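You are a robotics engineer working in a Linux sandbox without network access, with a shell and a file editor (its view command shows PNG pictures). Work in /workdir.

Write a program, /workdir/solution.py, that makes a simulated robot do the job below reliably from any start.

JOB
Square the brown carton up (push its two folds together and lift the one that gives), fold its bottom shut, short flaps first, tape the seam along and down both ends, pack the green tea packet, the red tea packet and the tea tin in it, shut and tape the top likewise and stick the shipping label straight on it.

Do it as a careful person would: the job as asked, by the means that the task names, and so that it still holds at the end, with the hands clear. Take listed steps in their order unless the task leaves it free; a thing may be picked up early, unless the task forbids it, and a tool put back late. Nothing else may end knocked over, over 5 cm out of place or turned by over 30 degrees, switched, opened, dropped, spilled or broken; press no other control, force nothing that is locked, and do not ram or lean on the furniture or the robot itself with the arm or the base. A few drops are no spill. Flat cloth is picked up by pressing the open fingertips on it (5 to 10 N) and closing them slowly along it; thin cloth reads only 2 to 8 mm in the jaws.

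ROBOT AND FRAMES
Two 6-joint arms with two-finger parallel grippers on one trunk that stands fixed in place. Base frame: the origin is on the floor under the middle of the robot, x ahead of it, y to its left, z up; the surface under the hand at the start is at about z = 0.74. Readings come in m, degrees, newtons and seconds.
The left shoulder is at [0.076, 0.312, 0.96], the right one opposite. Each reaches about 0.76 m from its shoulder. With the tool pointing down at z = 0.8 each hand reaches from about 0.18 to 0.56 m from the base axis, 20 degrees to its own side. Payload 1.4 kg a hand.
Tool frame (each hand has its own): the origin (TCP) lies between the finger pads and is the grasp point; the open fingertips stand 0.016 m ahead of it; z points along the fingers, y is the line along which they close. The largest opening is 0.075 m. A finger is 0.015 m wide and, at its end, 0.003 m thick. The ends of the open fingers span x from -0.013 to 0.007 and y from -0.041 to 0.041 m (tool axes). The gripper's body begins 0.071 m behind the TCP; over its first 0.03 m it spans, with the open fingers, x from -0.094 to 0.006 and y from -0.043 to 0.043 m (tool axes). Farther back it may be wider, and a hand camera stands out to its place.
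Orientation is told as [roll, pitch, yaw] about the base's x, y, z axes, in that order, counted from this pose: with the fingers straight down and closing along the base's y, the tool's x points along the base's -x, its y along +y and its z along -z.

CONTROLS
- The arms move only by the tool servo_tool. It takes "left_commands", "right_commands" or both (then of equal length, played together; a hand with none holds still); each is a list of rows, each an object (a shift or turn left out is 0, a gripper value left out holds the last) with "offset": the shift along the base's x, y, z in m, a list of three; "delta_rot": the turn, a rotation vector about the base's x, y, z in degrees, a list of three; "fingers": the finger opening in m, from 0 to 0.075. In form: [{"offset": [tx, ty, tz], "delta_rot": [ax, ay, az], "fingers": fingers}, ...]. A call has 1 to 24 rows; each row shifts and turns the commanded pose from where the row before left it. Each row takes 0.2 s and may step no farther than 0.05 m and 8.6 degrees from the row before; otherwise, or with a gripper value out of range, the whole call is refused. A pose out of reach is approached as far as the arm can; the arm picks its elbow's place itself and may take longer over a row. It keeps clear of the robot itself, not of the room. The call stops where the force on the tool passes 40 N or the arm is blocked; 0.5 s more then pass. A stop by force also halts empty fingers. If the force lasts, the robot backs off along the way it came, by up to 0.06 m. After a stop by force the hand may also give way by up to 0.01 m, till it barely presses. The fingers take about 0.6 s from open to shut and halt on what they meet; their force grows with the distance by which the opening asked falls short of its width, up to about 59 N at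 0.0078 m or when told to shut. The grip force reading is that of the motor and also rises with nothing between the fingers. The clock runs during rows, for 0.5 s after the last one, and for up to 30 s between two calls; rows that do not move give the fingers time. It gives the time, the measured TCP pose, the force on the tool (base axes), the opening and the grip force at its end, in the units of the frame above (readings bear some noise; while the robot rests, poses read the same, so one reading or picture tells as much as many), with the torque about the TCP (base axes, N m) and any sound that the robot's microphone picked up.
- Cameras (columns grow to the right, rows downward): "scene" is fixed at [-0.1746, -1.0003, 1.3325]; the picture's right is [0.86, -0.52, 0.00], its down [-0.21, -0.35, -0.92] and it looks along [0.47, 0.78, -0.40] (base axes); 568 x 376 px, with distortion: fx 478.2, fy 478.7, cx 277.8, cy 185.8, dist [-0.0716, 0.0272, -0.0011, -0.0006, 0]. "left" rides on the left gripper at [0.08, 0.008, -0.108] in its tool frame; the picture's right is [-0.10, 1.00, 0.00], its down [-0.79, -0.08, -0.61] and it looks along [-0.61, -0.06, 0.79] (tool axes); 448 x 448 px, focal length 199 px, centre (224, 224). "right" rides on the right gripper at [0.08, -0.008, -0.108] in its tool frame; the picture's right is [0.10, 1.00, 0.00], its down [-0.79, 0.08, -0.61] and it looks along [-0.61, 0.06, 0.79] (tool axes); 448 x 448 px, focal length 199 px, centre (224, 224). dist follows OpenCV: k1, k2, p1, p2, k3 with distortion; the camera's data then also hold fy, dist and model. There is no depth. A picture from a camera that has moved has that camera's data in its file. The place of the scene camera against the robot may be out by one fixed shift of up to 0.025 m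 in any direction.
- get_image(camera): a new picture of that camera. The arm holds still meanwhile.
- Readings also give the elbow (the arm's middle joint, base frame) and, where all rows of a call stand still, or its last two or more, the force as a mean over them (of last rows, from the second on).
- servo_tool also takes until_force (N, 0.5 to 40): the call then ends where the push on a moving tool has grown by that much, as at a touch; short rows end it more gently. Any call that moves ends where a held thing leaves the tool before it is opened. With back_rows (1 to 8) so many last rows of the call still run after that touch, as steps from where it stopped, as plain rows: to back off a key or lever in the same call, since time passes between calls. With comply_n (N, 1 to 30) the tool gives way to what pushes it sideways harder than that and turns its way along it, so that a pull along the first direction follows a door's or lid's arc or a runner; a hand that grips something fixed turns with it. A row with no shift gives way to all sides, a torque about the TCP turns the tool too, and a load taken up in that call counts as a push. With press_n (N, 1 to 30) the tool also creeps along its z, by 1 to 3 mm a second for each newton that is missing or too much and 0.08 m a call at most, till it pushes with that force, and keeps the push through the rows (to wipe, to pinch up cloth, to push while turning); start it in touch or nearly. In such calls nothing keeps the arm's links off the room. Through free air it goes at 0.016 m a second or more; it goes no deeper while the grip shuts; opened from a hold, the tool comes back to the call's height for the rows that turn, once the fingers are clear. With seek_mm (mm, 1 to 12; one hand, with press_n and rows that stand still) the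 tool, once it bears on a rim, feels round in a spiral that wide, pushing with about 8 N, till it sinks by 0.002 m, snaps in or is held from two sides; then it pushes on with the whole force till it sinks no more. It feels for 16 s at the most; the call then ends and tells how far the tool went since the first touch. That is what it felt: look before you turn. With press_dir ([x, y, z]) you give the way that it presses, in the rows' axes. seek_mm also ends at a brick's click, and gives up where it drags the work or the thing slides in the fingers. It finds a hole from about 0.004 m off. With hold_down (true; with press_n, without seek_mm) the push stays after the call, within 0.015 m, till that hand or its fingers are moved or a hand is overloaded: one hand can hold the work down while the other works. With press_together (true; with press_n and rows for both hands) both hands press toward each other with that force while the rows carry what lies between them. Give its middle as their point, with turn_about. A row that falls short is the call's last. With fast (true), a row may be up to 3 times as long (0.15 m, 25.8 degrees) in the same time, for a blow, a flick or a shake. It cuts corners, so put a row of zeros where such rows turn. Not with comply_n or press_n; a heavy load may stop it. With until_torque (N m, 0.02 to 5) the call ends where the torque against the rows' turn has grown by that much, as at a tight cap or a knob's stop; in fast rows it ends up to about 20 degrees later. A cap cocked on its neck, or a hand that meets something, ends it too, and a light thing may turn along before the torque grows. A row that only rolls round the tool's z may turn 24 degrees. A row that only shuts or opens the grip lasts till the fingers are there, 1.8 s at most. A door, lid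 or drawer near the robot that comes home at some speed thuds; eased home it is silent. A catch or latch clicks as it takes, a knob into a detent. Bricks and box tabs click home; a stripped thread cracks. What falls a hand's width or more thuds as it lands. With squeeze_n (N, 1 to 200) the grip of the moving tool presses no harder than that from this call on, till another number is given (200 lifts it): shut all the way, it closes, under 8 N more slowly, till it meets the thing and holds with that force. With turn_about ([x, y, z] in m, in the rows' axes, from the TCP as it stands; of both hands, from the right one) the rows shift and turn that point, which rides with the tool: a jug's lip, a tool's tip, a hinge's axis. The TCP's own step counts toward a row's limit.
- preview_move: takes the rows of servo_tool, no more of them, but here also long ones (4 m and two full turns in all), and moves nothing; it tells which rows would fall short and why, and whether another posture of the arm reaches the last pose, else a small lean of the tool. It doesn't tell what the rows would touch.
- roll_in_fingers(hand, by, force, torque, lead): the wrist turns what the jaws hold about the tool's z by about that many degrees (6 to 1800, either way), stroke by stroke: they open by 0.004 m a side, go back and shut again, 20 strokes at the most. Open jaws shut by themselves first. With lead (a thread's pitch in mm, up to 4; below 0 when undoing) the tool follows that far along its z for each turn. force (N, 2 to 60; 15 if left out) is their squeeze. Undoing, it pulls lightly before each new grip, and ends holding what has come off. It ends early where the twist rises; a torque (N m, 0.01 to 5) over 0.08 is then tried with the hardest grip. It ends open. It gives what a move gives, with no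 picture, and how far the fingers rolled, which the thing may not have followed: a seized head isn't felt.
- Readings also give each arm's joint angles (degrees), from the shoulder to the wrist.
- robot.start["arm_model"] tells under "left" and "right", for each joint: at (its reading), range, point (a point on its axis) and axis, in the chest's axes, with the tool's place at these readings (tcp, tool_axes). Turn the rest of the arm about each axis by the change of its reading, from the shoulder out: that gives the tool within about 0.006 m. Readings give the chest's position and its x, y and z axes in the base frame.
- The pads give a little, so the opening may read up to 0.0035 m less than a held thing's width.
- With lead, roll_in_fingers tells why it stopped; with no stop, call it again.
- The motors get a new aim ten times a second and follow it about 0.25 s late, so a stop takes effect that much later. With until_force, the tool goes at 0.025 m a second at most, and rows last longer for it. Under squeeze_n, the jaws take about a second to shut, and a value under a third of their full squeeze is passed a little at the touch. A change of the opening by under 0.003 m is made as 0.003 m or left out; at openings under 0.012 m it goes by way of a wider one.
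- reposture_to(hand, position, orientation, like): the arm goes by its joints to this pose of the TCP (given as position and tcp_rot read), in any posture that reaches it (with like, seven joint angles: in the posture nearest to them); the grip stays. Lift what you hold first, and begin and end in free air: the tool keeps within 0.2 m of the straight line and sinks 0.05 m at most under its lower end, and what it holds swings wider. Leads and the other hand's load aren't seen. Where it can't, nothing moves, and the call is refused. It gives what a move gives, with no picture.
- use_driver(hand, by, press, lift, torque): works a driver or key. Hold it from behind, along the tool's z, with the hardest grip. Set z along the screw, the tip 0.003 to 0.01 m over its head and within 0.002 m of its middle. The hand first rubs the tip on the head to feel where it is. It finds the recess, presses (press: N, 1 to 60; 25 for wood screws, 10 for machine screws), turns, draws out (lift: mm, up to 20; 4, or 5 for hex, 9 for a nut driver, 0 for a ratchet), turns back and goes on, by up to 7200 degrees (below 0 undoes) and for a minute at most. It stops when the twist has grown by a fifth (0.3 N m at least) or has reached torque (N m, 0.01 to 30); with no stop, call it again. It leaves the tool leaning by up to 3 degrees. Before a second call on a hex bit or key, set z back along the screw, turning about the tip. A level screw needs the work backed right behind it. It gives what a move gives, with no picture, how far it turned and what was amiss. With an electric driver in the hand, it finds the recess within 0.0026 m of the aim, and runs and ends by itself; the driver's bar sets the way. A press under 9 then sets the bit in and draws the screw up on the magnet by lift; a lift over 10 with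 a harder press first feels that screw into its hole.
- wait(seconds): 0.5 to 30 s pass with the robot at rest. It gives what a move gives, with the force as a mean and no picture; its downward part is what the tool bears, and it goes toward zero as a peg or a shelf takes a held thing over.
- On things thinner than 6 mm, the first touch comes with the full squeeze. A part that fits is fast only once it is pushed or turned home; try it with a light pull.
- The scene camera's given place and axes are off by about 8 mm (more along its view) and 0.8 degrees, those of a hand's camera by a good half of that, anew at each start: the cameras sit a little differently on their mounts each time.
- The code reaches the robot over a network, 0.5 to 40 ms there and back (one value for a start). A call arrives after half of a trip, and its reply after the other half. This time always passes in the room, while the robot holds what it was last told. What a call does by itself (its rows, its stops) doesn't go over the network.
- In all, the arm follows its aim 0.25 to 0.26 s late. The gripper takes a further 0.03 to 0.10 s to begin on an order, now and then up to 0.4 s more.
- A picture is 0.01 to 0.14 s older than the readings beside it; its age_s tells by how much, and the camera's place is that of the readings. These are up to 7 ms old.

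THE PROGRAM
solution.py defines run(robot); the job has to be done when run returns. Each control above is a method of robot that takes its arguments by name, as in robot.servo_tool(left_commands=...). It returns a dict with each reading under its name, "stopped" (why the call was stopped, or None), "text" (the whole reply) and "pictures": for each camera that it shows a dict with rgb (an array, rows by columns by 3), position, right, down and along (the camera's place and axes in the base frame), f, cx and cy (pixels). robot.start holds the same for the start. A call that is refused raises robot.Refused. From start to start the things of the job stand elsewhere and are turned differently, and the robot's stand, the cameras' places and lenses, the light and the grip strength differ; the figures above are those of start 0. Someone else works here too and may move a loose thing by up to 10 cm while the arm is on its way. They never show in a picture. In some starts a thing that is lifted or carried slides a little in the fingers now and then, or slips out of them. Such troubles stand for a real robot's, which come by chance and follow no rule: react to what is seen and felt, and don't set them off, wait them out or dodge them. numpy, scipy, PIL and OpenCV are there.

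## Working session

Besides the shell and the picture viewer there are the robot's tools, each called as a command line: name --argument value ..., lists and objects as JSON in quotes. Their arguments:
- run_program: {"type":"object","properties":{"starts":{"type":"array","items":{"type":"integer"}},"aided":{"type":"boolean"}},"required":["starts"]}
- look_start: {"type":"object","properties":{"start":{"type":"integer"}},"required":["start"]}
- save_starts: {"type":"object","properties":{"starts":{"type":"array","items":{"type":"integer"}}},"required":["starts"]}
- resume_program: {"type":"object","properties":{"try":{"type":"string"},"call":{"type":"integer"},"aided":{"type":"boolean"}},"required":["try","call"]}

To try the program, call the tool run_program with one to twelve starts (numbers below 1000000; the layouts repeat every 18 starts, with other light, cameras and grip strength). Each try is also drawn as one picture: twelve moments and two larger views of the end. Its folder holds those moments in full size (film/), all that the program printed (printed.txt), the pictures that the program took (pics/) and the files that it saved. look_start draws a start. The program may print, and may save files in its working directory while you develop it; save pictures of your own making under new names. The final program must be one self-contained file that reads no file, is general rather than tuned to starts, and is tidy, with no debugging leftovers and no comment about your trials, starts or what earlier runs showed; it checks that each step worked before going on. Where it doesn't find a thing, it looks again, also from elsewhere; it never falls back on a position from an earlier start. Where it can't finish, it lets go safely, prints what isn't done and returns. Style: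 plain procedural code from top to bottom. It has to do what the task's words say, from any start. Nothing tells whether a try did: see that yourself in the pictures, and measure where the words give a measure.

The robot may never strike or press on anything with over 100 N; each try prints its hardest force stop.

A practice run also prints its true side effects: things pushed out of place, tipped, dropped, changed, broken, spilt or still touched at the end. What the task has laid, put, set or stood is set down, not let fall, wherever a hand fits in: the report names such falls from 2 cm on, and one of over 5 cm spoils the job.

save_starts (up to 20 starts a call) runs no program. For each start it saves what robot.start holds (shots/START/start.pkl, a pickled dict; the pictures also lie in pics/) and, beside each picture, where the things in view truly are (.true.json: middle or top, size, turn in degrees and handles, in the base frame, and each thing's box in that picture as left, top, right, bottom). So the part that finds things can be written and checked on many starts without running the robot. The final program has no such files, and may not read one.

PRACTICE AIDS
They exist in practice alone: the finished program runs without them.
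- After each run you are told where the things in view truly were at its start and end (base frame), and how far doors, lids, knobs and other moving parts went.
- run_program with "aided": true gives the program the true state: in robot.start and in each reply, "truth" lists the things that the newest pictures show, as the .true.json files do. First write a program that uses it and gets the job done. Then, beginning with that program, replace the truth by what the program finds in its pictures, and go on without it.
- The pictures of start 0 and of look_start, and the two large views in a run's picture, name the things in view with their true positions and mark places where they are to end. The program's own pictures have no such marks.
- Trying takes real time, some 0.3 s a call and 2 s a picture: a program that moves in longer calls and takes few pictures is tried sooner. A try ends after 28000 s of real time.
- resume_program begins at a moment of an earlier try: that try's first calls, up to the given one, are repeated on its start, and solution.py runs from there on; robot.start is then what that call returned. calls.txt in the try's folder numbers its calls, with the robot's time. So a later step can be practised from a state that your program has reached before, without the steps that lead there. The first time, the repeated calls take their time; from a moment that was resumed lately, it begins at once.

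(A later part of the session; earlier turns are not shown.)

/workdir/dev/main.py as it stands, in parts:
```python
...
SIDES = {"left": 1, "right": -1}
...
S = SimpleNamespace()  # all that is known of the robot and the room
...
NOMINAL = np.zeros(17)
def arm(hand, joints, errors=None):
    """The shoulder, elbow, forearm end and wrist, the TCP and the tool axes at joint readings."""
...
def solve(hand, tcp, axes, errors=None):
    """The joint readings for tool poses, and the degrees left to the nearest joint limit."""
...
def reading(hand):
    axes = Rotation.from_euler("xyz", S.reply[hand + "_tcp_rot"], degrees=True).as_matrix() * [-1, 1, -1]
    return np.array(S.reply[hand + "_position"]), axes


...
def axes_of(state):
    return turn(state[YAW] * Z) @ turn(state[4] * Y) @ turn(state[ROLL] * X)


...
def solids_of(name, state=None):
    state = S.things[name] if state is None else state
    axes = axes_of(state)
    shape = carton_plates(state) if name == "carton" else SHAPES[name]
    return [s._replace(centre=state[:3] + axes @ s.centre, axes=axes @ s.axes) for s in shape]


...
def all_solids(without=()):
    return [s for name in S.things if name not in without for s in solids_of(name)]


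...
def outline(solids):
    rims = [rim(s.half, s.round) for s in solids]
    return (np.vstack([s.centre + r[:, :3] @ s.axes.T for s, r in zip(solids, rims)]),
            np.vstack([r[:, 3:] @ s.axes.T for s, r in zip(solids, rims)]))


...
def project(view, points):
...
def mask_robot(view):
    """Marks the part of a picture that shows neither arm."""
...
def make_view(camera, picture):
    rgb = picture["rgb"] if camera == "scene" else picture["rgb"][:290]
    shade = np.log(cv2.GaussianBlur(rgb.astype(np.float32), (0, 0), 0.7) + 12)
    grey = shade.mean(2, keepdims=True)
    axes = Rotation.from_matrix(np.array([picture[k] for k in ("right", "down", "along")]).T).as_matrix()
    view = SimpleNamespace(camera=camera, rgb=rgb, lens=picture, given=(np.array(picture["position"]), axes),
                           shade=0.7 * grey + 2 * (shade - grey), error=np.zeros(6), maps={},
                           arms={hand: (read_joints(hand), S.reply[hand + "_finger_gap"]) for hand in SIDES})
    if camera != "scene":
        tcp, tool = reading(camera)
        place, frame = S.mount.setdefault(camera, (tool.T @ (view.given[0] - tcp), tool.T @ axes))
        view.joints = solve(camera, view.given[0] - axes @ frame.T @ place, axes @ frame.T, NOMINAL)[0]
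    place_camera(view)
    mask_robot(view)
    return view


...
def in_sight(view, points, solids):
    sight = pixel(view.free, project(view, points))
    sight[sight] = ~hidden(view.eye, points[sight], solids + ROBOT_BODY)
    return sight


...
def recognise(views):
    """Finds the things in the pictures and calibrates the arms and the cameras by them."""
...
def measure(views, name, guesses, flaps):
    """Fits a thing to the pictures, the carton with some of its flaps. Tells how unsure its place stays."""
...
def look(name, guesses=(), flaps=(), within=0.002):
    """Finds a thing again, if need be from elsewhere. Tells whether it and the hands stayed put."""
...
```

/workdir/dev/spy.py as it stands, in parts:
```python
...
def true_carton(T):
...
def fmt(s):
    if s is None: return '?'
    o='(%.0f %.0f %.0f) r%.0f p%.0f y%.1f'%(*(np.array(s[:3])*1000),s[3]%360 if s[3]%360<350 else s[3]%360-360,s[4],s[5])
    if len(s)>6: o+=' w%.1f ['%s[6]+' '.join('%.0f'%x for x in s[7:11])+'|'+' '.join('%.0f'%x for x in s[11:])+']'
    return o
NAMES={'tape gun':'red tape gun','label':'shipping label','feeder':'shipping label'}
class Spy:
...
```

```bash
cd /workdir && cat > dev/ov.py <<'E'
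"""ov.py run:look[,run:look..] [refit]: overlay of the fitted things on the pictures of looks"""
import pickle,sys,cv2,numpy as np
sys.path.insert(0,'/workdir/dev')
from main import *
import spy
def load(run,n):
    D=pickle.load(open(f'/workdir/runs/{run}/look_{n}.pkl','rb')); vars(S).update(D['S'])
    for v in D['views']:
        shade=np.log(cv2.GaussianBlur(v.rgb.astype(np.float32),(0,0),0.7)+12); g=shade.mean(2,keepdims=True); v.shade=0.7*g+2*(shade-g); v.maps={}; mask_robot(v)
    return D
def draw(v,sc=1.25):
    im=cv2.resize(v.rgb[:,:,::-1],None,fx=sc,fy=sc,interpolation=cv2.INTER_CUBIC); sol=all_solids()
    for name in S.things:
        p=outline(solids_of(name))[0]
        for x,y in (project(v,p[in_sight(v,p,sol)])+0.5)*sc: cv2.circle(im,(int(x),int(y)),1,(255,0,0) if name=='carton' else (255,0,255),-1)
    return im
def sheet(ims,cols=3,size=(520,340)):
    ims=[cv2.resize(i,size,interpolation=cv2.INTER_AREA) for i in ims]
    while len(ims)%cols: ims.append(ims[0]*0)
    cv2.imwrite('/workdir/pics/a.png',np.vstack([np.hstack(ims[k:k+cols]) for k in range(0,len(ims),cols)]))
if __name__=='__main__':
    ims=[]
    for a in sys.argv[1].split(','):
        D=load(*a.split(':')); r=measure(D['views'],*D['a']); print(a,r,spy.fmt(S.things[D['a'][0]]),'TRUE',spy.fmt(spy.true_carton(D['truth'])))
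        ims+=[draw(v) for v in D['views'][:3]]
    sheet(ims)
E
python dev/ov.py 062_start35:48; python - <<'E'
import pickle,sys,numpy as np
sys.path.insert(0,'/workdir/dev')
import main
np.set_printoptions(precision=3,suppress=True,linewidth=200)
D=pickle.load(open('/workdir/runs/062_start35/look_48.pkl','rb'))
for k,v in D['S']['things'].items(): print(k,v[:7])
print(D['S']['calibration'][:17],'\n',D['S']['calibration'][17:34],D['S']['calibration'][34:])
E
```

```text
062_start35:48 0.0005892200838097522 (426 -161 745) r90 p0 y80.3 w1.2 [0 0 0 0|0 0 0 0] TRUE (432 -183 746) r90 p0 y79.2 w2.0 [nan 0 nan -0|nan 0 nan -0]
carton [ 0.426 -0.161  0.746 90.     0.    79.725  2.   ]
feeder [ 0.485  0.128  0.748  0.     0.    -5.345]
red tea packet [ 0.308  0.064  0.748  0.     0.    -5.481]
tape gun [ 0.574 -0.533  0.777  0.     0.    -1.982]
green tea packet [ 0.324  0.225  0.748  0.     0.    -5.829]
tea tin [0.316 0.144 0.748 0.    0.    4.324]
tea board [ 0.415  0.134  0.74   0.     0.    -5.63 ]
gun board [ 0.435 -0.481  0.74   0.     0.    -2.466]
[-1.45  -0.58   0.254  0.84   0.156 -3.479 -0.003 -0.006 -0.003 -0.062 -0.21  -0.001  0.002 -0.002  0.392 -0.163 -0.134] 
 [ 0.857 -1.17   0.967  0.945  2.598  3.261  0.002  0.007 -0.002 -0.439 -0.218 -0.     0.003  0.005 -0.246 -0.334  0.034] [ 0.002 -0.001  0.015  0.033  1.031 -0.464]
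```

View /workdir/pics/a.png

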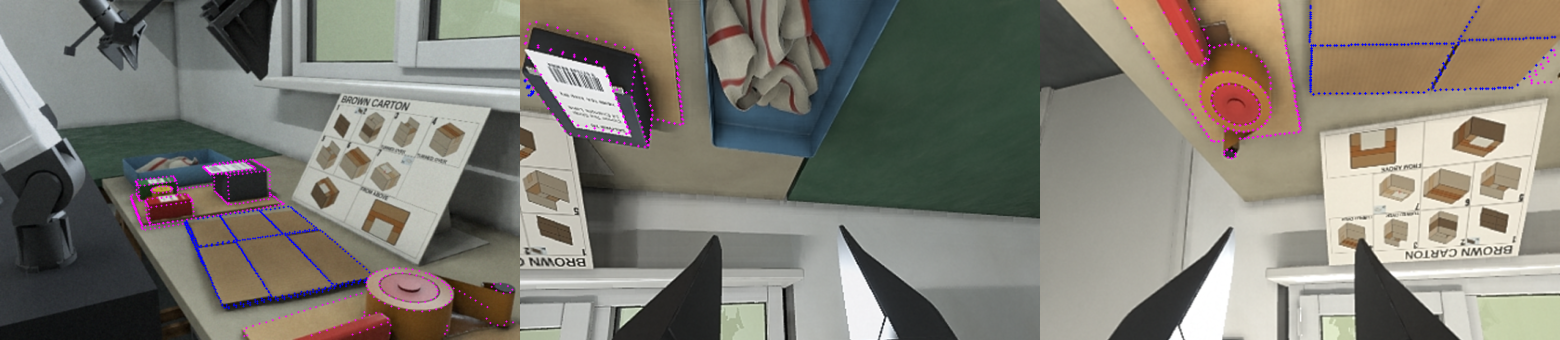

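```bash
cd /workdir && cat > dev/sv.py <<'E'
"""offline survey: sv.py run..."""
import pickle,sys,cv2,glob,json,os,time,numpy as np
sys.path.insert(0,'/workdir/dev')
import main as M
from main import *
import spy,ov
def truths(T,packets=None):
    o={}
    c=spy.true_carton(T)
    if c is not None: o['carton']=c[:2]
    if 'tea tin' in T: o['tea tin']=np.array(T['tea tin']['centre'][:2])
    if 'shipping label' in T: o['feeder']=np.array(T['shipping label']['centre'][:2])
    if 'red tape gun' in T and T['red tape gun'].get('handles'): o['tape gun']=np.array(T['red tape gun']['handles'][0][:2])
    return o
def errs(T):
    o=[]
    for n,p in truths(T).items():
        e=S.things[n][:2]-p
        if n=='tape gun': e=(S.things[n][:3]+axes_of(S.things[n])@[-0.228,0.036,0])[:2]-p
        o.append('%s%s'%(n[:5],(e*1000).round().astype(int)))
    return ' '.join(o).replace('  ',' ')
def views_of(run):
    f=[f for f in glob.glob(f'/workdir/runs/{run}/state_*_1.pkl')][0]; D=pickle.load(open(f,'rb')); vars(S).clear(); vars(S).update(D['S'])
    done=dict(S.things),S.calibration.copy()
    pics=sorted(glob.glob(f'/workdir/runs/{run}/pics/*.png'),key=lambda f:int(os.path.basename(f).split('_')[0]))
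    pics=[p for p in pics if int(os.path.basename(p).split('_')[0])>0]
    J={h:np.array([SIDES[h]*15,-25,105,60,90,0.]) for h in SIDES}; V=[]; S.calibration=np.zeros(40); ns=0
    for k,p in enumerate(pics):
        cam=os.path.basename(p)[:-4].split('_')[1]; d=json.load(open(p[:-3]+'json')); d['rgb']=cv2.imread(p)[:,:,::-1].copy()
        jj=dict(J)
        if cam!='scene':
            ax=Rotation.from_matrix(np.array([d[k] for k in("right","down","along")]).T).as_matrix(); pl,fr=S.mount[cam]
            last=jj[cam]=solve(cam,np.array(d['position'])-ax@fr.T@pl,ax@fr.T,NOMINAL)[0]
        elif ns==0: jj['right']=last
        S.reply={}
        for h in SIDES:
            _,t,a=arm(h,jj[h],NOMINAL); S.reply|={h+'_position':t,h+'_tcp_rot':Rotation.from_matrix(a*[-1,1,-1]).as_euler('xyz',degrees=True),h+'_finger_gap':0.075}
        V.append(make_view(cam,d)); ns+=cam=='scene'
        if ns==2: break
    return V,D,done
if __name__=='__main__':
    for run in sys.argv[1:]:
        V,D,done=views_of(run); S.things,S.calibration=done; print(run,len(V),'was',errs(D['all']),flush=True)
        if os.environ.get('R'):
            t=time.time(); f=recognise(V); print('    now',errs(D['all']),' '.join('%.2f'%x for x in f.values()),'%.0fs'%(time.time()-t),flush=True)
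            if os.environ['R']=='2': ov.sheet([ov.draw(v) for v in V],4,(400,260))
E
python dev/sv.py $(cd runs; ls -d 062_* 054_*); R=2 python dev/sv.py 062_start35
```

```text
054_start0 15 was carto[-6 1] tea t[-6 -1] feede[-6 -1] tape [-1 4]
054_start1 15 was carto[-1 -3] tea t[ 4 -3] feede[ 3 -5] tape [4 0]
054_start5 15 was carto[2 2] tea t[3 1] feede[2 2] tape [12 3]
054_start6 15 was carto[-9 1] tea t[-8 -1] feede[-9 0] tape [-1 4]
062_start18 15 was carto[-8 3] tea t[-9 1] feede[-9 2] tape [1 4]
062_start20 15 was carto[ 2 -2] tea t[ 6 -2] feede[ 5 -4] tape [8 1]
062_start21 15 was carto[-4 5] tea t[-7 3] feede[-7 5] tape [9 5]
062_start22 15 was carto[3 0] tea t[ 3 -1] feede[4 0] tape [12 1]
062_start25 15 was carto[-2 -3] tea t[ 0 -2] feede[ 0 -3] tape [ 6 -1]
062_start28 15 was carto[-15 -5] tea t[-8 -4] feede[-8 -7] tape [-15 -1]
062_start31 15 was carto[3 1] tea t[6 0] feede[ 6 -1] tape [10 3]
062_start32 15 was carto[0 4] tea t[-2 3] feede[-3 5] tape [13 4]
062_start34 15 was carto[-11 -1] tea t[-11 -2] feede[-11 -2] tape [-1 1]
062_start35 15 was carto[-5 21] tea t[-14 -21] feede[-14 -21] tape [ 8 22]
062_start35 15 was carto[-5 21] tea t[-14 -21] feede[-14 -21] tape [ 8 22]
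    now carto[-10 -1] tea t[-10 -3] feede[-10 -3] tape [ 8 35] 0.39 0.57 0.58 0.52 0.68 0.58 0.63 0.55 16s
```

```bash
cd /workdir; wc -l src/*.py; cat dev/wrapper.py; cat dev/spy.py; ls runs | tail -15
```

```text
  213 src/1_base.py
  111 src/2_things.py
  317 src/3_vision.py
  346 src/4_motion.py
  194 src/5_survey.py
  188 src/6_square.py
  171 src/7_fold.py
  255 src/8a_tape.py
  167 src/8b_pack.py
   40 src/9_run.py
 2002 total
import sys; sys.path.insert(0,'/workdir/dev')
import spy
def run(robot): spy.go(robot)
"""dev wrapper: logs calls and truth"""
import sys,pickle,time,json,glob,os,traceback,numpy as np; sys.path.insert(0,'/workdir/dev')
import main as M
from main import *
np.set_printoptions(precision=4,suppress=True,linewidth=220)
def body_points(th):
    t=np.radians(th); d=0.15*np.array([-np.cos(t),np.sin(t),0]); A=np.array([.105,0,0]); B=-A; U=np.array([0,0,1.])
    mids=dict(front=0*A,right=B+d/2,back=d,left=A+d/2); out={}
    nrm=dict(front=-Y,back=Y,right=np.array([-np.sin(t),-np.cos(t),0]),left=np.array([np.sin(t),np.cos(t),0]))
    for k,m in mids.items():
        out[(k+' wall' if k!='front' else 'brown carton','centre')]=m+0.0017*nrm[k]
        hz=0.0505 if k in('front','back') else 0.047
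        out[(k+' top flap','pivot')]=m+0.0017*nrm[k]+hz*U; out[(k+' bottom flap','pivot')]=m+0.0017*nrm[k]-hz*U
    out[('right wall','pivot')]=B; out[('back wall','pivot')]=B+d; out[('left wall','pivot')]=A+d
    return out
def true_carton(T):
    try:
        th=T['left wall']['now'] if 'left wall' in T else T['right wall']['now'] if 'right wall' in T else 180-T['back wall']['now']
        B=body_points(th); ks=[k for k in B if k[0] in T]
        P=np.array([B[k] for k in ks]); Q=np.array([T[k[0]][k[1]] for k in ks])
        R=Rotation.align_vectors(Q-Q.mean(0),P-P.mean(0))[0].as_matrix(); o=Q.mean(0)-R@P.mean(0)
        c=o+R@(B[('back wall','centre')]-[0,0.0017,0])/2
        fl=[T.get(f'{w} {e} flap',{}).get('now',np.nan) for e in ('bottom','top') for w in ('front','back','left','right')]
        return np.r_[c,Rotation.from_matrix(R).as_euler('xyz',degrees=True),th,fl]
    except Exception as e: return None
def fmt(s):
    if s is None: return '?'
    o='(%.0f %.0f %.0f) r%.0f p%.0f y%.1f'%(*(np.array(s[:3])*1000),s[3]%360 if s[3]%360<350 else s[3]%360-360,s[4],s[5])
    if len(s)>6: o+=' w%.1f ['%s[6]+' '.join('%.0f'%x for x in s[7:11])+'|'+' '.join('%.0f'%x for x in s[11:])+']'
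    return o
NAMES={'tape gun':'red tape gun','label':'shipping label','feeder':'shipping label'}
class Spy:
    def __init__(s,robot):
        s.r=robot; s.start=robot.start; s.Refused=robot.Refused; s.truth={}; s.packets=[]; s.all={}; s.n=0; s.t=robot.start.get('t',0)
        s.f=open('notes.txt','w',buffering=1); s.g=open('log.txt','w',buffering=1); s.take(robot.start)
    def take(s,r):
        if r.get('truth'):
            s.truth={t['name'].replace('brown carton ',''):t for t in r['truth']}; s.all.update(s.truth); s.packets=[t for t in r['truth'] if t['name']=='tea packet']
        if 't' in r: s.t=r['t']
        return r
    def note(s,*a): print(f'[{s.n} {s.t:.0f}s]',*a,file=s.f); print(f'[{s.n} {s.t:.0f}s] ##',*a,file=s.g)
    def true(s,name):
        if name=='carton': return fmt(true_carton(s.truth))
        t=s.truth.get(NAMES.get(name,name))
        if 'packet' in name and s.packets: t=min(s.packets,key=lambda t:np.linalg.norm(np.array(t['centre'])-S.things[name][:3]))
        if not t: return '?'
        return '(%.0f %.0f %.0f) y%s t%s'%(*(np.array(t['centre'])*1000),t.get('yaw'),t.get('tilt'))+(' h%s'%(np.array(t['handles'][0])*1000).round() if t.get('handles') else '')
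    def __getattr__(s,k):
        def call(**kw):
            r=s.take(getattr(s.r,k)(**kw)); s.n+=1
            if r.get('stopped') and 'until_force' not in kw: s.note('  STOP',r['stopped'][:110])
            if 'out of reach' in r.get('text',''): s.note('  SHORT',[l for l in r['text'].split('\n') if 'out of reach' in l][0].replace('out of reach, approached as far as the arm can','')[:130])
            if r.get('heard'): s.note('  HEARD',str(r['heard'])[:80])
            try:
                if k!='get_image':
                    old=S.reply; S.reply=r; fr=[f.name for f in traceback.extract_stack() if f.filename.endswith('main.py')]
                    o=[]
                    for h in SIDES:
                        if h+'_commands' in kw:
                            p,R=where(h); o.append('%s e=%s/%.0f F=%s g%.0f'%(h[0],((p-S.aim[h].point)*1000).round().astype(int),np.linalg.norm(turn_between(R,S.aim[h].axes)),np.round(r[h+'_contact_force']).astype(int),r[h+'_finger_gap']*1000))
                    S.reply=old
                    print(f'[{s.n} {s.t:.0f}s]','/'.join(x for x in fr if x not in ('do','play','send','run'))[-34:],*o,s.true('carton'),*[s.true(n) for n in S.carried.values()],file=s.g)
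                else: print(f'[{s.n}] pic',kw['camera'],file=s.g)
            except Exception as e: print('log?',repr(e),file=s.g)
            return r
        return call
    def save(s,k):
        D={a:b for a,b in vars(S).items() if a not in('robot','reply','views')}
        pickle.dump(dict(S=D,k=k,n=s.n,all=s.all,p=np.r_[S.reply['left_position'],S.reply['right_position']]),open(f'state_{s.t:.1f}_{s.n}_{k}.pkl','wb'))
def wrap_fn(name,after):
    f=getattr(M,name)
    def g(*a,**k):
        t=time.process_time(); r=f(*a,**k); after(r,time.process_time()-t,*a,**k); return r
    setattr(M,name,g)
def slim(v): return SimpleNamespace(**{k:x for k,x in vars(v).items() if k not in('shade','maps','free','lens')},lens={k:x for k,x in v.lens.items() if k!='rgb'})
def instrument(spy):
    f=M.measure
    def keep(views,*a,**k):
        pickle.dump(dict(S={a:b for a,b in vars(S).items() if a not in('robot','reply','views')},views=[slim(v) for v in views],a=a,k=k,truth=spy.truth),open(f'look_{spy.n}.pkl','wb'))
        return f(views,*a,**k)
    M.measure=keep
    wrap_fn('measure',lambda r,dt,views,name,*a,**k: spy.note('  look',name,'%.1f'%(r*1000),''.join(v.camera[0] for v in views),'%.2f'%S.found if hasattr(S,'found') else '',fmt(S.things[name]),'TRUE',spy.true(name),'cpu%.0f'%dt))
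    wrap_fn('adapt',lambda r,dt,*a,**k: spy.note('  adapt %.1f'%r[0],'cpu%.0f'%dt) if r[0]>6 and 'turn_hands' in [f.name for f in traceback.extract_stack()] else None)
    wrap_fn('taped_share',lambda r,dt,*a: spy.note('  taped %.2f'%r))
    wrap_fn('measure_grip',lambda r,dt,views,hand: spy.note('  grip',S.carried[hand],(S.tool[hand][0]*1000).round(),fmt(S.things[S.carried[hand]]),'TRUE',spy.true(S.carried[hand])))
    wrap_fn('fit',lambda r,dt,views,doubts,*a,**k: setattr(S,'found',min(r[0][n] for n in doubts if doubts[n][0]>0.005)) if any(d[0]>0.005 for d in doubts.values()) else None)
def go(robot,first=None,last=99):
    spy=Spy(robot); k0=0
    if spy.t>0:
        p=np.r_[robot.start['left_position'],robot.start['right_position']]; best=(9,None,None)
        for f in sorted(glob.glob('/workdir/runs/*/state_*.pkl')):
            if abs(float(os.path.basename(f).split('_')[1])-spy.t)<3:
                D=pickle.load(open(f,'rb')); e=np.abs(D['p']-p).max()
                if e<=best[0]: best=(e,f,D)
        assert best[0]<0.004,best[:2]
        D=best[2]; vars(S).update(D['S']); S.robot,S.reply=spy,robot.start; vars(S).setdefault('taken_from',{}); vars(S).setdefault('taped',False); k0=D['k']; spy.n=D['n']; spy.all={**D['all'],**spy.all}; spy.note('resumed',best[1])
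    else: begin(spy)
    instrument(spy)
    M.print=lambda *a:(spy.note('PRINT',*a),print(*a))
    for k,(name,step) in enumerate(STEPS):
        if k<(k0 if first is None else first) or k>last: continue
        spy.note('=== step',k,name)
        try: ok=do(name,step)
        except Exception: spy.note(traceback.format_exc()); raise
        if not ok: spy.note('FAILED'); break
        S.reply=spy.wait(seconds=0.5); spy.save(k+1)
    spy.get_image(camera='scene'); spy.note('end',spy.true('carton'))
057_start1
058_start1
059_start1
060_start1
061_start1
062_start18
062_start20
062_start21
062_start22
062_start25
062_start28
062_start31
062_start32
062_start34
062_start35
```

```bash
cd /workdir; cat src/1_base.py src/2_things.py
```

```text
"""Sets a flat carton up, tapes its bottom, packs the tea, tapes its top and labels it.

Lengths are in m, angles in degrees, forces in N, places in the base frame. The things are
found by fitting their edges to the pictures, and the same fit calibrates the arms and the
cameras. The carton's own axes are `along` (its length, to the left), `across` (its width,
away from the robot) and up.
"""
import re
from collections import namedtuple
from functools import lru_cache
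from types import SimpleNamespace

import cv2
import numpy as np
from scipy.spatial.transform import Rotation

X, Y, Z = EYE = np.eye(3)
TABLE = 0.74
SIDES = {"left": 1, "right": -1}
OTHER = {"left": "right", "right": "left"}
OPEN = 0.075

S = SimpleNamespace()  # all that is known of the robot and the room

Solid = namedtuple("Solid", "centre axes half colour round", defaults=(None, False))
Aim = namedtuple("Aim", "point axes force opening", defaults=(0 * Z, None))


class Trouble(Exception):
    """A step did not work."""


# ---------------------------------------------------------------- geometry

def unit(vector):
    return vector / np.linalg.norm(vector, axis=-1, keepdims=True)


def turn(vector):
    """The matrices of rotation vectors."""
    vector = np.radians(vector)
    angle = np.linalg.norm(vector, axis=-1)[..., None, None] / np.pi
    skew = np.cross(EYE, vector[..., None, :])
    return EYE + np.sinc(angle) * skew + np.sinc(angle / 2) ** 2 / 2 * skew @ skew


def turn_between(start, end):
    """The rotation vectors that take one set of axes to another."""
    return Rotation.from_matrix(end @ np.swapaxes(start, -1, -2)).as_rotvec(degrees=True)


def apply(axes, vector):
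    return (axes @ np.asarray(vector)[..., None])[..., 0]


def swing(first, second, angle):
    """The direction that lies `angle` from `first`, toward `second`."""
    return np.cos(np.radians(angle)) * first + np.sin(np.radians(angle)) * second


def heading(vector):
    return np.degrees(np.arctan2(vector[..., 1], vector[..., 0]))


def wrap(angle, period=360):
    return (angle + period / 2) % period - period / 2


def pointing(tilt, toward, roll):
    """Tool axes whose fingers lean from straight down toward a heading."""
    return turn(np.multiply.outer(toward, Z)) @ turn(np.multiply.outer(180 - tilt, Y)) @ turn(np.multiply.outer(roll, Z))


def leaning(along, sideways, ahead, twist):
    """Tool axes that point down and close along a direction, then lean toward it, lean ahead and twist."""
    return turn((heading(along) - 90 + twist) * Z) @ turn((180 - ahead) * Y) @ turn(-sideways * X)


def box(low, high, colour=None):
    low, high = np.array(low, float), np.array(high, float)
    return Solid((low + high) / 2, EYE, tuple((high - low) / 2), colour)


def corners(solids):
    signs = np.array([(x, y, z) for x in (-1, 1) for y in (-1, 1) for z in (-1, 1)])
    return np.vstack([s.centre + (signs * s.half) @ s.axes.T for s in solids])


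def clearance(balls, solids):
    """How far each ball (x, y, z, radius) is from the nearest solid."""
    least = np.full(balls.shape[:-1], 1.0)
    for s in solids:
        beyond = np.abs((balls[..., :3] - s.centre) @ s.axes) - s.half
        if s.round:
            beyond[..., 0] = np.linalg.norm(beyond[..., :2] + s.half[0], axis=-1) - s.half[0]
            beyond[..., 1] = -1
        least = np.minimum(least, np.linalg.norm(np.maximum(beyond, 0), axis=-1) + np.minimum(beyond.max(-1), 0))
    return least - balls[..., 3]


def ball_gap(first, second):
    apart = np.linalg.norm(first[..., :, None, :3] - second[..., None, :, :3], axis=-1)
    return (apart - first[..., :, None, 3] - second[..., None, :, 3]).min((-1, -2))


# ---------------------------------------------------------------- the arms

FEET = {"left": np.array([0.06, 0.3, 0.96]), "right": np.array([0.06, -0.3, 0.96])}
SHOULDER, UPPER_ARM, FOREARM, WRIST, HAND, CRANK, ELBOW_BEND = 0.02, 0.264, 0.2523, 0.074, 0.1663, 0.044, 13.77
LOWEST = np.array([-148, -88, 25, -88, 2, -118])
HIGHEST = np.array([173, 118, 175, 88, 178, 118])
STIFFNESS = np.array([300, 330, 200, 20, 13, 9])  # N m per radian
FRICTION_LAG = np.array([0.05, 0.15, 0.15, 0.6, 0.7, 0.7])
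FINGERTIP = np.array([-0.002, 0, 0.016])

# The calibration holds for each arm the errors of its joints (6), of its foot's place (3) and
# lean (2) and of its camera's place (3) and turn (3); then those of the scene camera (3 + 3).
SLOTS = {"left": slice(0, 17), "right": slice(17, 34), "scene": slice(34, 40)}
ARM_DOUBT = [1, 1.2, 1.2, 2.5, 2.5, 2.5] + [0.004] * 3 + [0.4] * 2 + [0.006] * 3 + [0.3] * 3
CALIBRATION_DOUBT = np.array(ARM_DOUBT * 2 + [0.012] * 3 + [0.6] * 3)
NOMINAL = np.zeros(17)


def arm(hand, joints, errors=None):
    """The shoulder, elbow, forearm end and wrist, the TCP and the tool axes at joint readings."""
    errors = S.calibration[SLOTS[hand]] if errors is None else errors
    yaw, lift, elbow, pitch, side, roll = np.moveaxis(joints + errors[:6], -1, 0)[..., None]
    lean = turn([errors[9], errors[10], 0])
    out, left, up = swing(X, Y, yaw) @ lean.T, swing(Y, -X, yaw) @ lean.T, lean[:, 2]
    pitch = lift + elbow + pitch
    points = [FEET[hand] + errors[6:9] + SHOULDER * out]
    for length, angle in ((UPPER_ARM, lift), (FOREARM, lift + elbow - ELBOW_BEND), (WRIST, pitch)):
        points.append(points[-1] + length * swing(up, out, angle))
    x, y, z = swing(out, -up, pitch), swing(swing(up, out, pitch), left, side), swing(-left, swing(up, out, pitch), side)
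    x, y = swing(x, y, roll), swing(y, -x, roll)
    return points, points[-1] + HAND * z + CRANK * x, np.stack([x, y, z], -1)


def solve(hand, tcp, axes, errors=None):
    """The joint readings for tool poses, and the degrees left to the nearest joint limit."""
    errors = S.calibration[SLOTS[hand]] if errors is None else errors
    lean = turn([errors[9], errors[10], 0])
    x, z = axes[..., 0] @ lean, axes[..., 2] @ lean
    wrist = (tcp - FEET[hand] - errors[6:9]) @ lean - HAND * z - CRANK * x
    yaw = heading(wrist)
    out, left = swing(X, Y, yaw[..., None]), swing(Y, -X, yaw[..., None])
    pitch = np.arctan2((z * out).sum(-1), z[..., 2]) % (2 * np.pi)
    reach = (wrist * out).sum(-1) - SHOULDER - WRIST * np.sin(pitch)
    rise = wrist[..., 2] - WRIST * np.cos(pitch)
    stretch = (reach ** 2 + rise ** 2 - UPPER_ARM ** 2 - FOREARM ** 2) / (2 * UPPER_ARM * FOREARM)
    bend = np.arccos(np.clip(stretch, -1, 1))
    lift = np.degrees(np.arctan2(reach, rise) - np.arctan2(FOREARM * np.sin(bend), UPPER_ARM + FOREARM * np.cos(bend)))
    elbow, pitch = np.degrees(bend) + ELBOW_BEND, np.degrees(pitch)
    unrolled = swing(out, -Z, pitch[..., None])
    roll = np.degrees(np.arctan2((np.cross(unrolled, x) * z).sum(-1), (unrolled * x).sum(-1)))
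    side = np.degrees(np.arccos(np.clip(-(z * left).sum(-1), -1, 1)))
    joints = np.stack([yaw, lift, elbow, pitch - lift - elbow, side, roll], -1) - errors[:6]
    spare = np.minimum(joints - LOWEST, HIGHEST - joints).min(-1) - 100 * np.maximum(stretch - 1, 0)
    return joints, spare


def tool_at(hand, joints):
    """The working point and axes: those of the fingertips, or of what the hand carries."""
    _, tcp, axes = arm(hand, joints)
    point, frame = S.tool[hand]
    return tcp + axes @ point, axes @ frame


def joints_for(hand, points, axes):
    point, frame = S.tool[hand]
    return solve(hand, points - axes @ frame.T @ point, axes @ frame.T)


def reading(hand):
    axes = Rotation.from_euler("xyz", S.reply[hand + "_tcp_rot"], degrees=True).as_matrix() * [-1, 1, -1]
    return np.array(S.reply[hand + "_position"]), axes


def read_joints(hand):
    return solve(hand, *reading(hand), NOMINAL)[0]


def where(hand):
    return tool_at(hand, read_joints(hand))


TIP_BALLS = 6  # the first balls of a hand are the ends of its fingers


def hand_balls(opening):
    finger = [(-0.002, 0.002, 0.010, 0.006), (-0.006, 0.003, -0.003, 0.010), (-0.013, 0.005, -0.022, 0.014),
              (-0.004, 0.009, -0.052, 0.015), (-0.035, 0.009, -0.055, 0.015)]
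    balls = [(x, side * (opening / 2 + y), z, radius) for x, y, z, radius in finger for side in (-1, 1)]
    balls += [(x, y, -0.087, 0.02) for x in (-0.075, -0.044, -0.013) for y in (-0.025, 0.025)]
    balls += [(-0.044, 0, z, 0.035) for z in (-0.12, -0.155, -0.19)]
    balls += [(x, 0, -0.115, radius) for x, radius in ((0.015, 0.012), (0.05, 0.012), (0.086, 0.019))]
    return np.array(balls)


def arm_balls(hand, joints, opening=None):
    """Balls that cover the hand, the arm and what the hand carries."""
    points, tcp, axes = arm(hand, joints)
    local = np.vstack([hand_balls(S.opening[hand] if opening is None else opening), S.load[hand]])
    centres = [tcp[..., None, :] + local[:, :3] @ np.swapaxes(axes, -1, -2)]
    radii = list(local[:, 3])
    for start, end, count, radius in zip(points, points[1:], (4, 5, 2), (0.045, 0.042, 0.04)):
        share = np.linspace(0, 1, count + 1)[1:, None]
        centres.append(start[..., None, :] + share * (end - start)[..., None, :])
        radii += [radius] * count
    centres = np.concatenate(centres, -2)
    return np.concatenate([centres, np.broadcast_to(radii, centres.shape[:-1])[..., None]], -1)


# ---------------------------------------------------------------- the things

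# A thing's state begins with its place and its roll, pitch and yaw. The carton's goes on with
# the angle between its walls and with the angles of its flaps (0 is open, 90 is shut).
ROLL, YAW, WALLS = 3, 5, 6
BOTTOM, TOP = np.arange(7, 11), np.arange(11, 15)  # two long flaps, then two short ones
LENGTH, WIDTH, LONG_HINGE, SHORT_HINGE, FLAP, CARD = 0.21, 0.15, 0.0505, 0.047, 0.075, 0.0033
BOARD_TOP = TABLE + 0.008
GUN_HEIGHT = BOARD_TOP + 0.029
ITEMS = ("green tea packet", "red tea packet", "tea tin")
GRIPPED = {"green tea packet": 0.051, "red tea packet": 0.051, "tea tin": 0.049, "tape gun": 0.021, "label": 0}  # the fingers' gap


def disc(x, y, low, high, radius, colour):
    return Solid(np.array([x, y, (low + high) / 2]), EYE, (radius, radius, (high - low) / 2), colour, True)


SHAPES = {
    "green tea packet": [box((-0.0475, -0.026, 0), (0.0475, 0.026, 0.04), "green")],
    "red tea packet": [box((-0.0475, -0.026, 0), (0.0475, 0.026, 0.04), "red")],
    "tea tin": [disc(0, 0, 0, 0.041, 0.025, "yellow")],
    "feeder": [box((-0.023, -0.059, 0), (0.084, 0.059, 0.0735), "black"), box((-0.057, -0.038, 0.0735), (0.057, 0.038, 0.0755), "white")],
    "label": [box((-0.057, -0.038, -0.0005), (0.057, 0.038, 0.0005), "white")],
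    "tea board": [box((-0.165, -0.11, 0), (0.165, 0.11, 0.008), "card")],
    "gun board": [box((-0.165, -0.1, 0), (0.165, 0.1, 0.008), "card")],
    "tape gun": [box((-0.29, 0.0255, -0.019), (-0.166, 0.0465, 0.0155), "red"),  # the handle; the roller is the origin
                 disc(-0.1055, 0.0608, -0.022, 0.0245, 0.0536, "tape"),
                 disc(-0.1055, 0.0608, 0.021, 0.0259, 0.0368, "red"),
                 disc(0, 0, -0.024, 0.025, 0.012, None)],
}
ROBOT_BODY = [box((-0.07, -0.4, 0.76), (0.17, 0.4, 0.852)), box((-0.06, -0.03, 0.852), (0, 0.03, 1.5))]


def carton_plates(state):
    """Each wall followed by its bottom and top flap: front, back, left, right."""
    short, outward = swing(-X, Y, state[WALLS]), swing(Y, X, state[WALLS])
    walls = [(-WIDTH / 2 * short, X, -Y, LENGTH, LONG_HINGE), (WIDTH / 2 * short, X, Y, LENGTH, LONG_HINGE),
             (LENGTH / 2 * X, short, outward, WIDTH, SHORT_HINGE), (-LENGTH / 2 * X, short, -outward, WIDTH, SHORT_HINGE)]
    plates = []
    for (middle, along, out, length, hinge), bottom, top in zip(walls, state[BOTTOM], state[TOP]):
        middle = middle + CARD / 2 * out
        plates.append(Solid(middle, np.array([along, out, Z]).T, (length / 2, CARD / 2, hinge), "card"))
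        for up, angle in ((-Z, bottom), (Z, top)):
            reach = swing(up, -out, angle)
            plates.append(Solid(middle + hinge * up + FLAP / 2 * reach, np.array([along, swing(out, up, angle), reach]).T,
                                (length / 2 - 0.003, CARD / 2, FLAP / 2), "card"))
    return plates


def axes_of(state):
    return turn(state[YAW] * Z) @ turn(state[4] * Y) @ turn(state[ROLL] * X)


def state_of(point, axes):
    return np.r_[point, Rotation.from_matrix(axes).as_euler("xyz", degrees=True)]


def solids_of(name, state=None):
    state = S.things[name] if state is None else state
    axes = axes_of(state)
    shape = carton_plates(state) if name == "carton" else SHAPES[name]
    return [s._replace(centre=state[:3] + axes @ s.centre, axes=axes @ s.axes) for s in shape]


def resting(name, state):
    """The state raised or lowered till the thing stands on the table."""
    state = state.copy()
    state[2] += TABLE - corners(solids_of(name, state))[:, 2].min()
    return state


def all_solids(without=()):
    return [s for name in S.things if name not in without for s in solids_of(name)]


@lru_cache(None)
def rim(half, is_round):
    """Points on the edges of a box or a disc, each with the edge's direction."""
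    if is_round:
        angles = np.linspace(0, 360, int(half[0] * 700), endpoint=False)[:, None]
        return np.vstack([np.hstack([half[0] * swing(X, Y, angles) + up * half[2] * Z, swing(Y, -X, angles)]) for up in (-1, 1)])
    rows = []
    for axis in range(3):
        count = int(half[axis] / 0.005)
        for first, second in ((-1, -1), (-1, 1), (1, -1), (1, 1)):
            rows += [np.r_[np.roll([(2 * k + 1) / count - 1, first, second], axis) * half, EYE[axis]] for k in range(count)]
    return np.array(rows)


def outline(solids):
    rims = [rim(s.half, s.round) for s in solids]
    return (np.vstack([s.centre + r[:, :3] @ s.axes.T for s, r in zip(solids, rims)]),
            np.vstack([r[:, 3:] @ s.axes.T for s, r in zip(solids, rims)]))


def hidden(eye, points, solids):
    """Which points lie behind or in one of the solids."""
    covered = np.zeros(len(points), bool)
    for s in solids:
        start, ray, half = (eye - s.centre) @ s.axes, (points - eye) @ s.axes + 1e-12, np.array(s.half) - 0.0004
        first, second = (-half - start) / ray, (half - start) / ray
        enter, leave = np.minimum(first, second), np.maximum(first, second)
        if s.round:
            square = (ray[:, :2] ** 2).sum(1)
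            nearest = -ray[:, :2] @ start[:2] / square
            chord = np.sqrt(np.maximum(nearest ** 2 - (start[:2] @ start[:2] - half[0] ** 2) / square, 0))
            enter[:, 0], leave[:, 0] = nearest - chord, nearest + chord
        covered |= enter.max(1) < np.minimum(leave.min(1), 1)
    return covered
```

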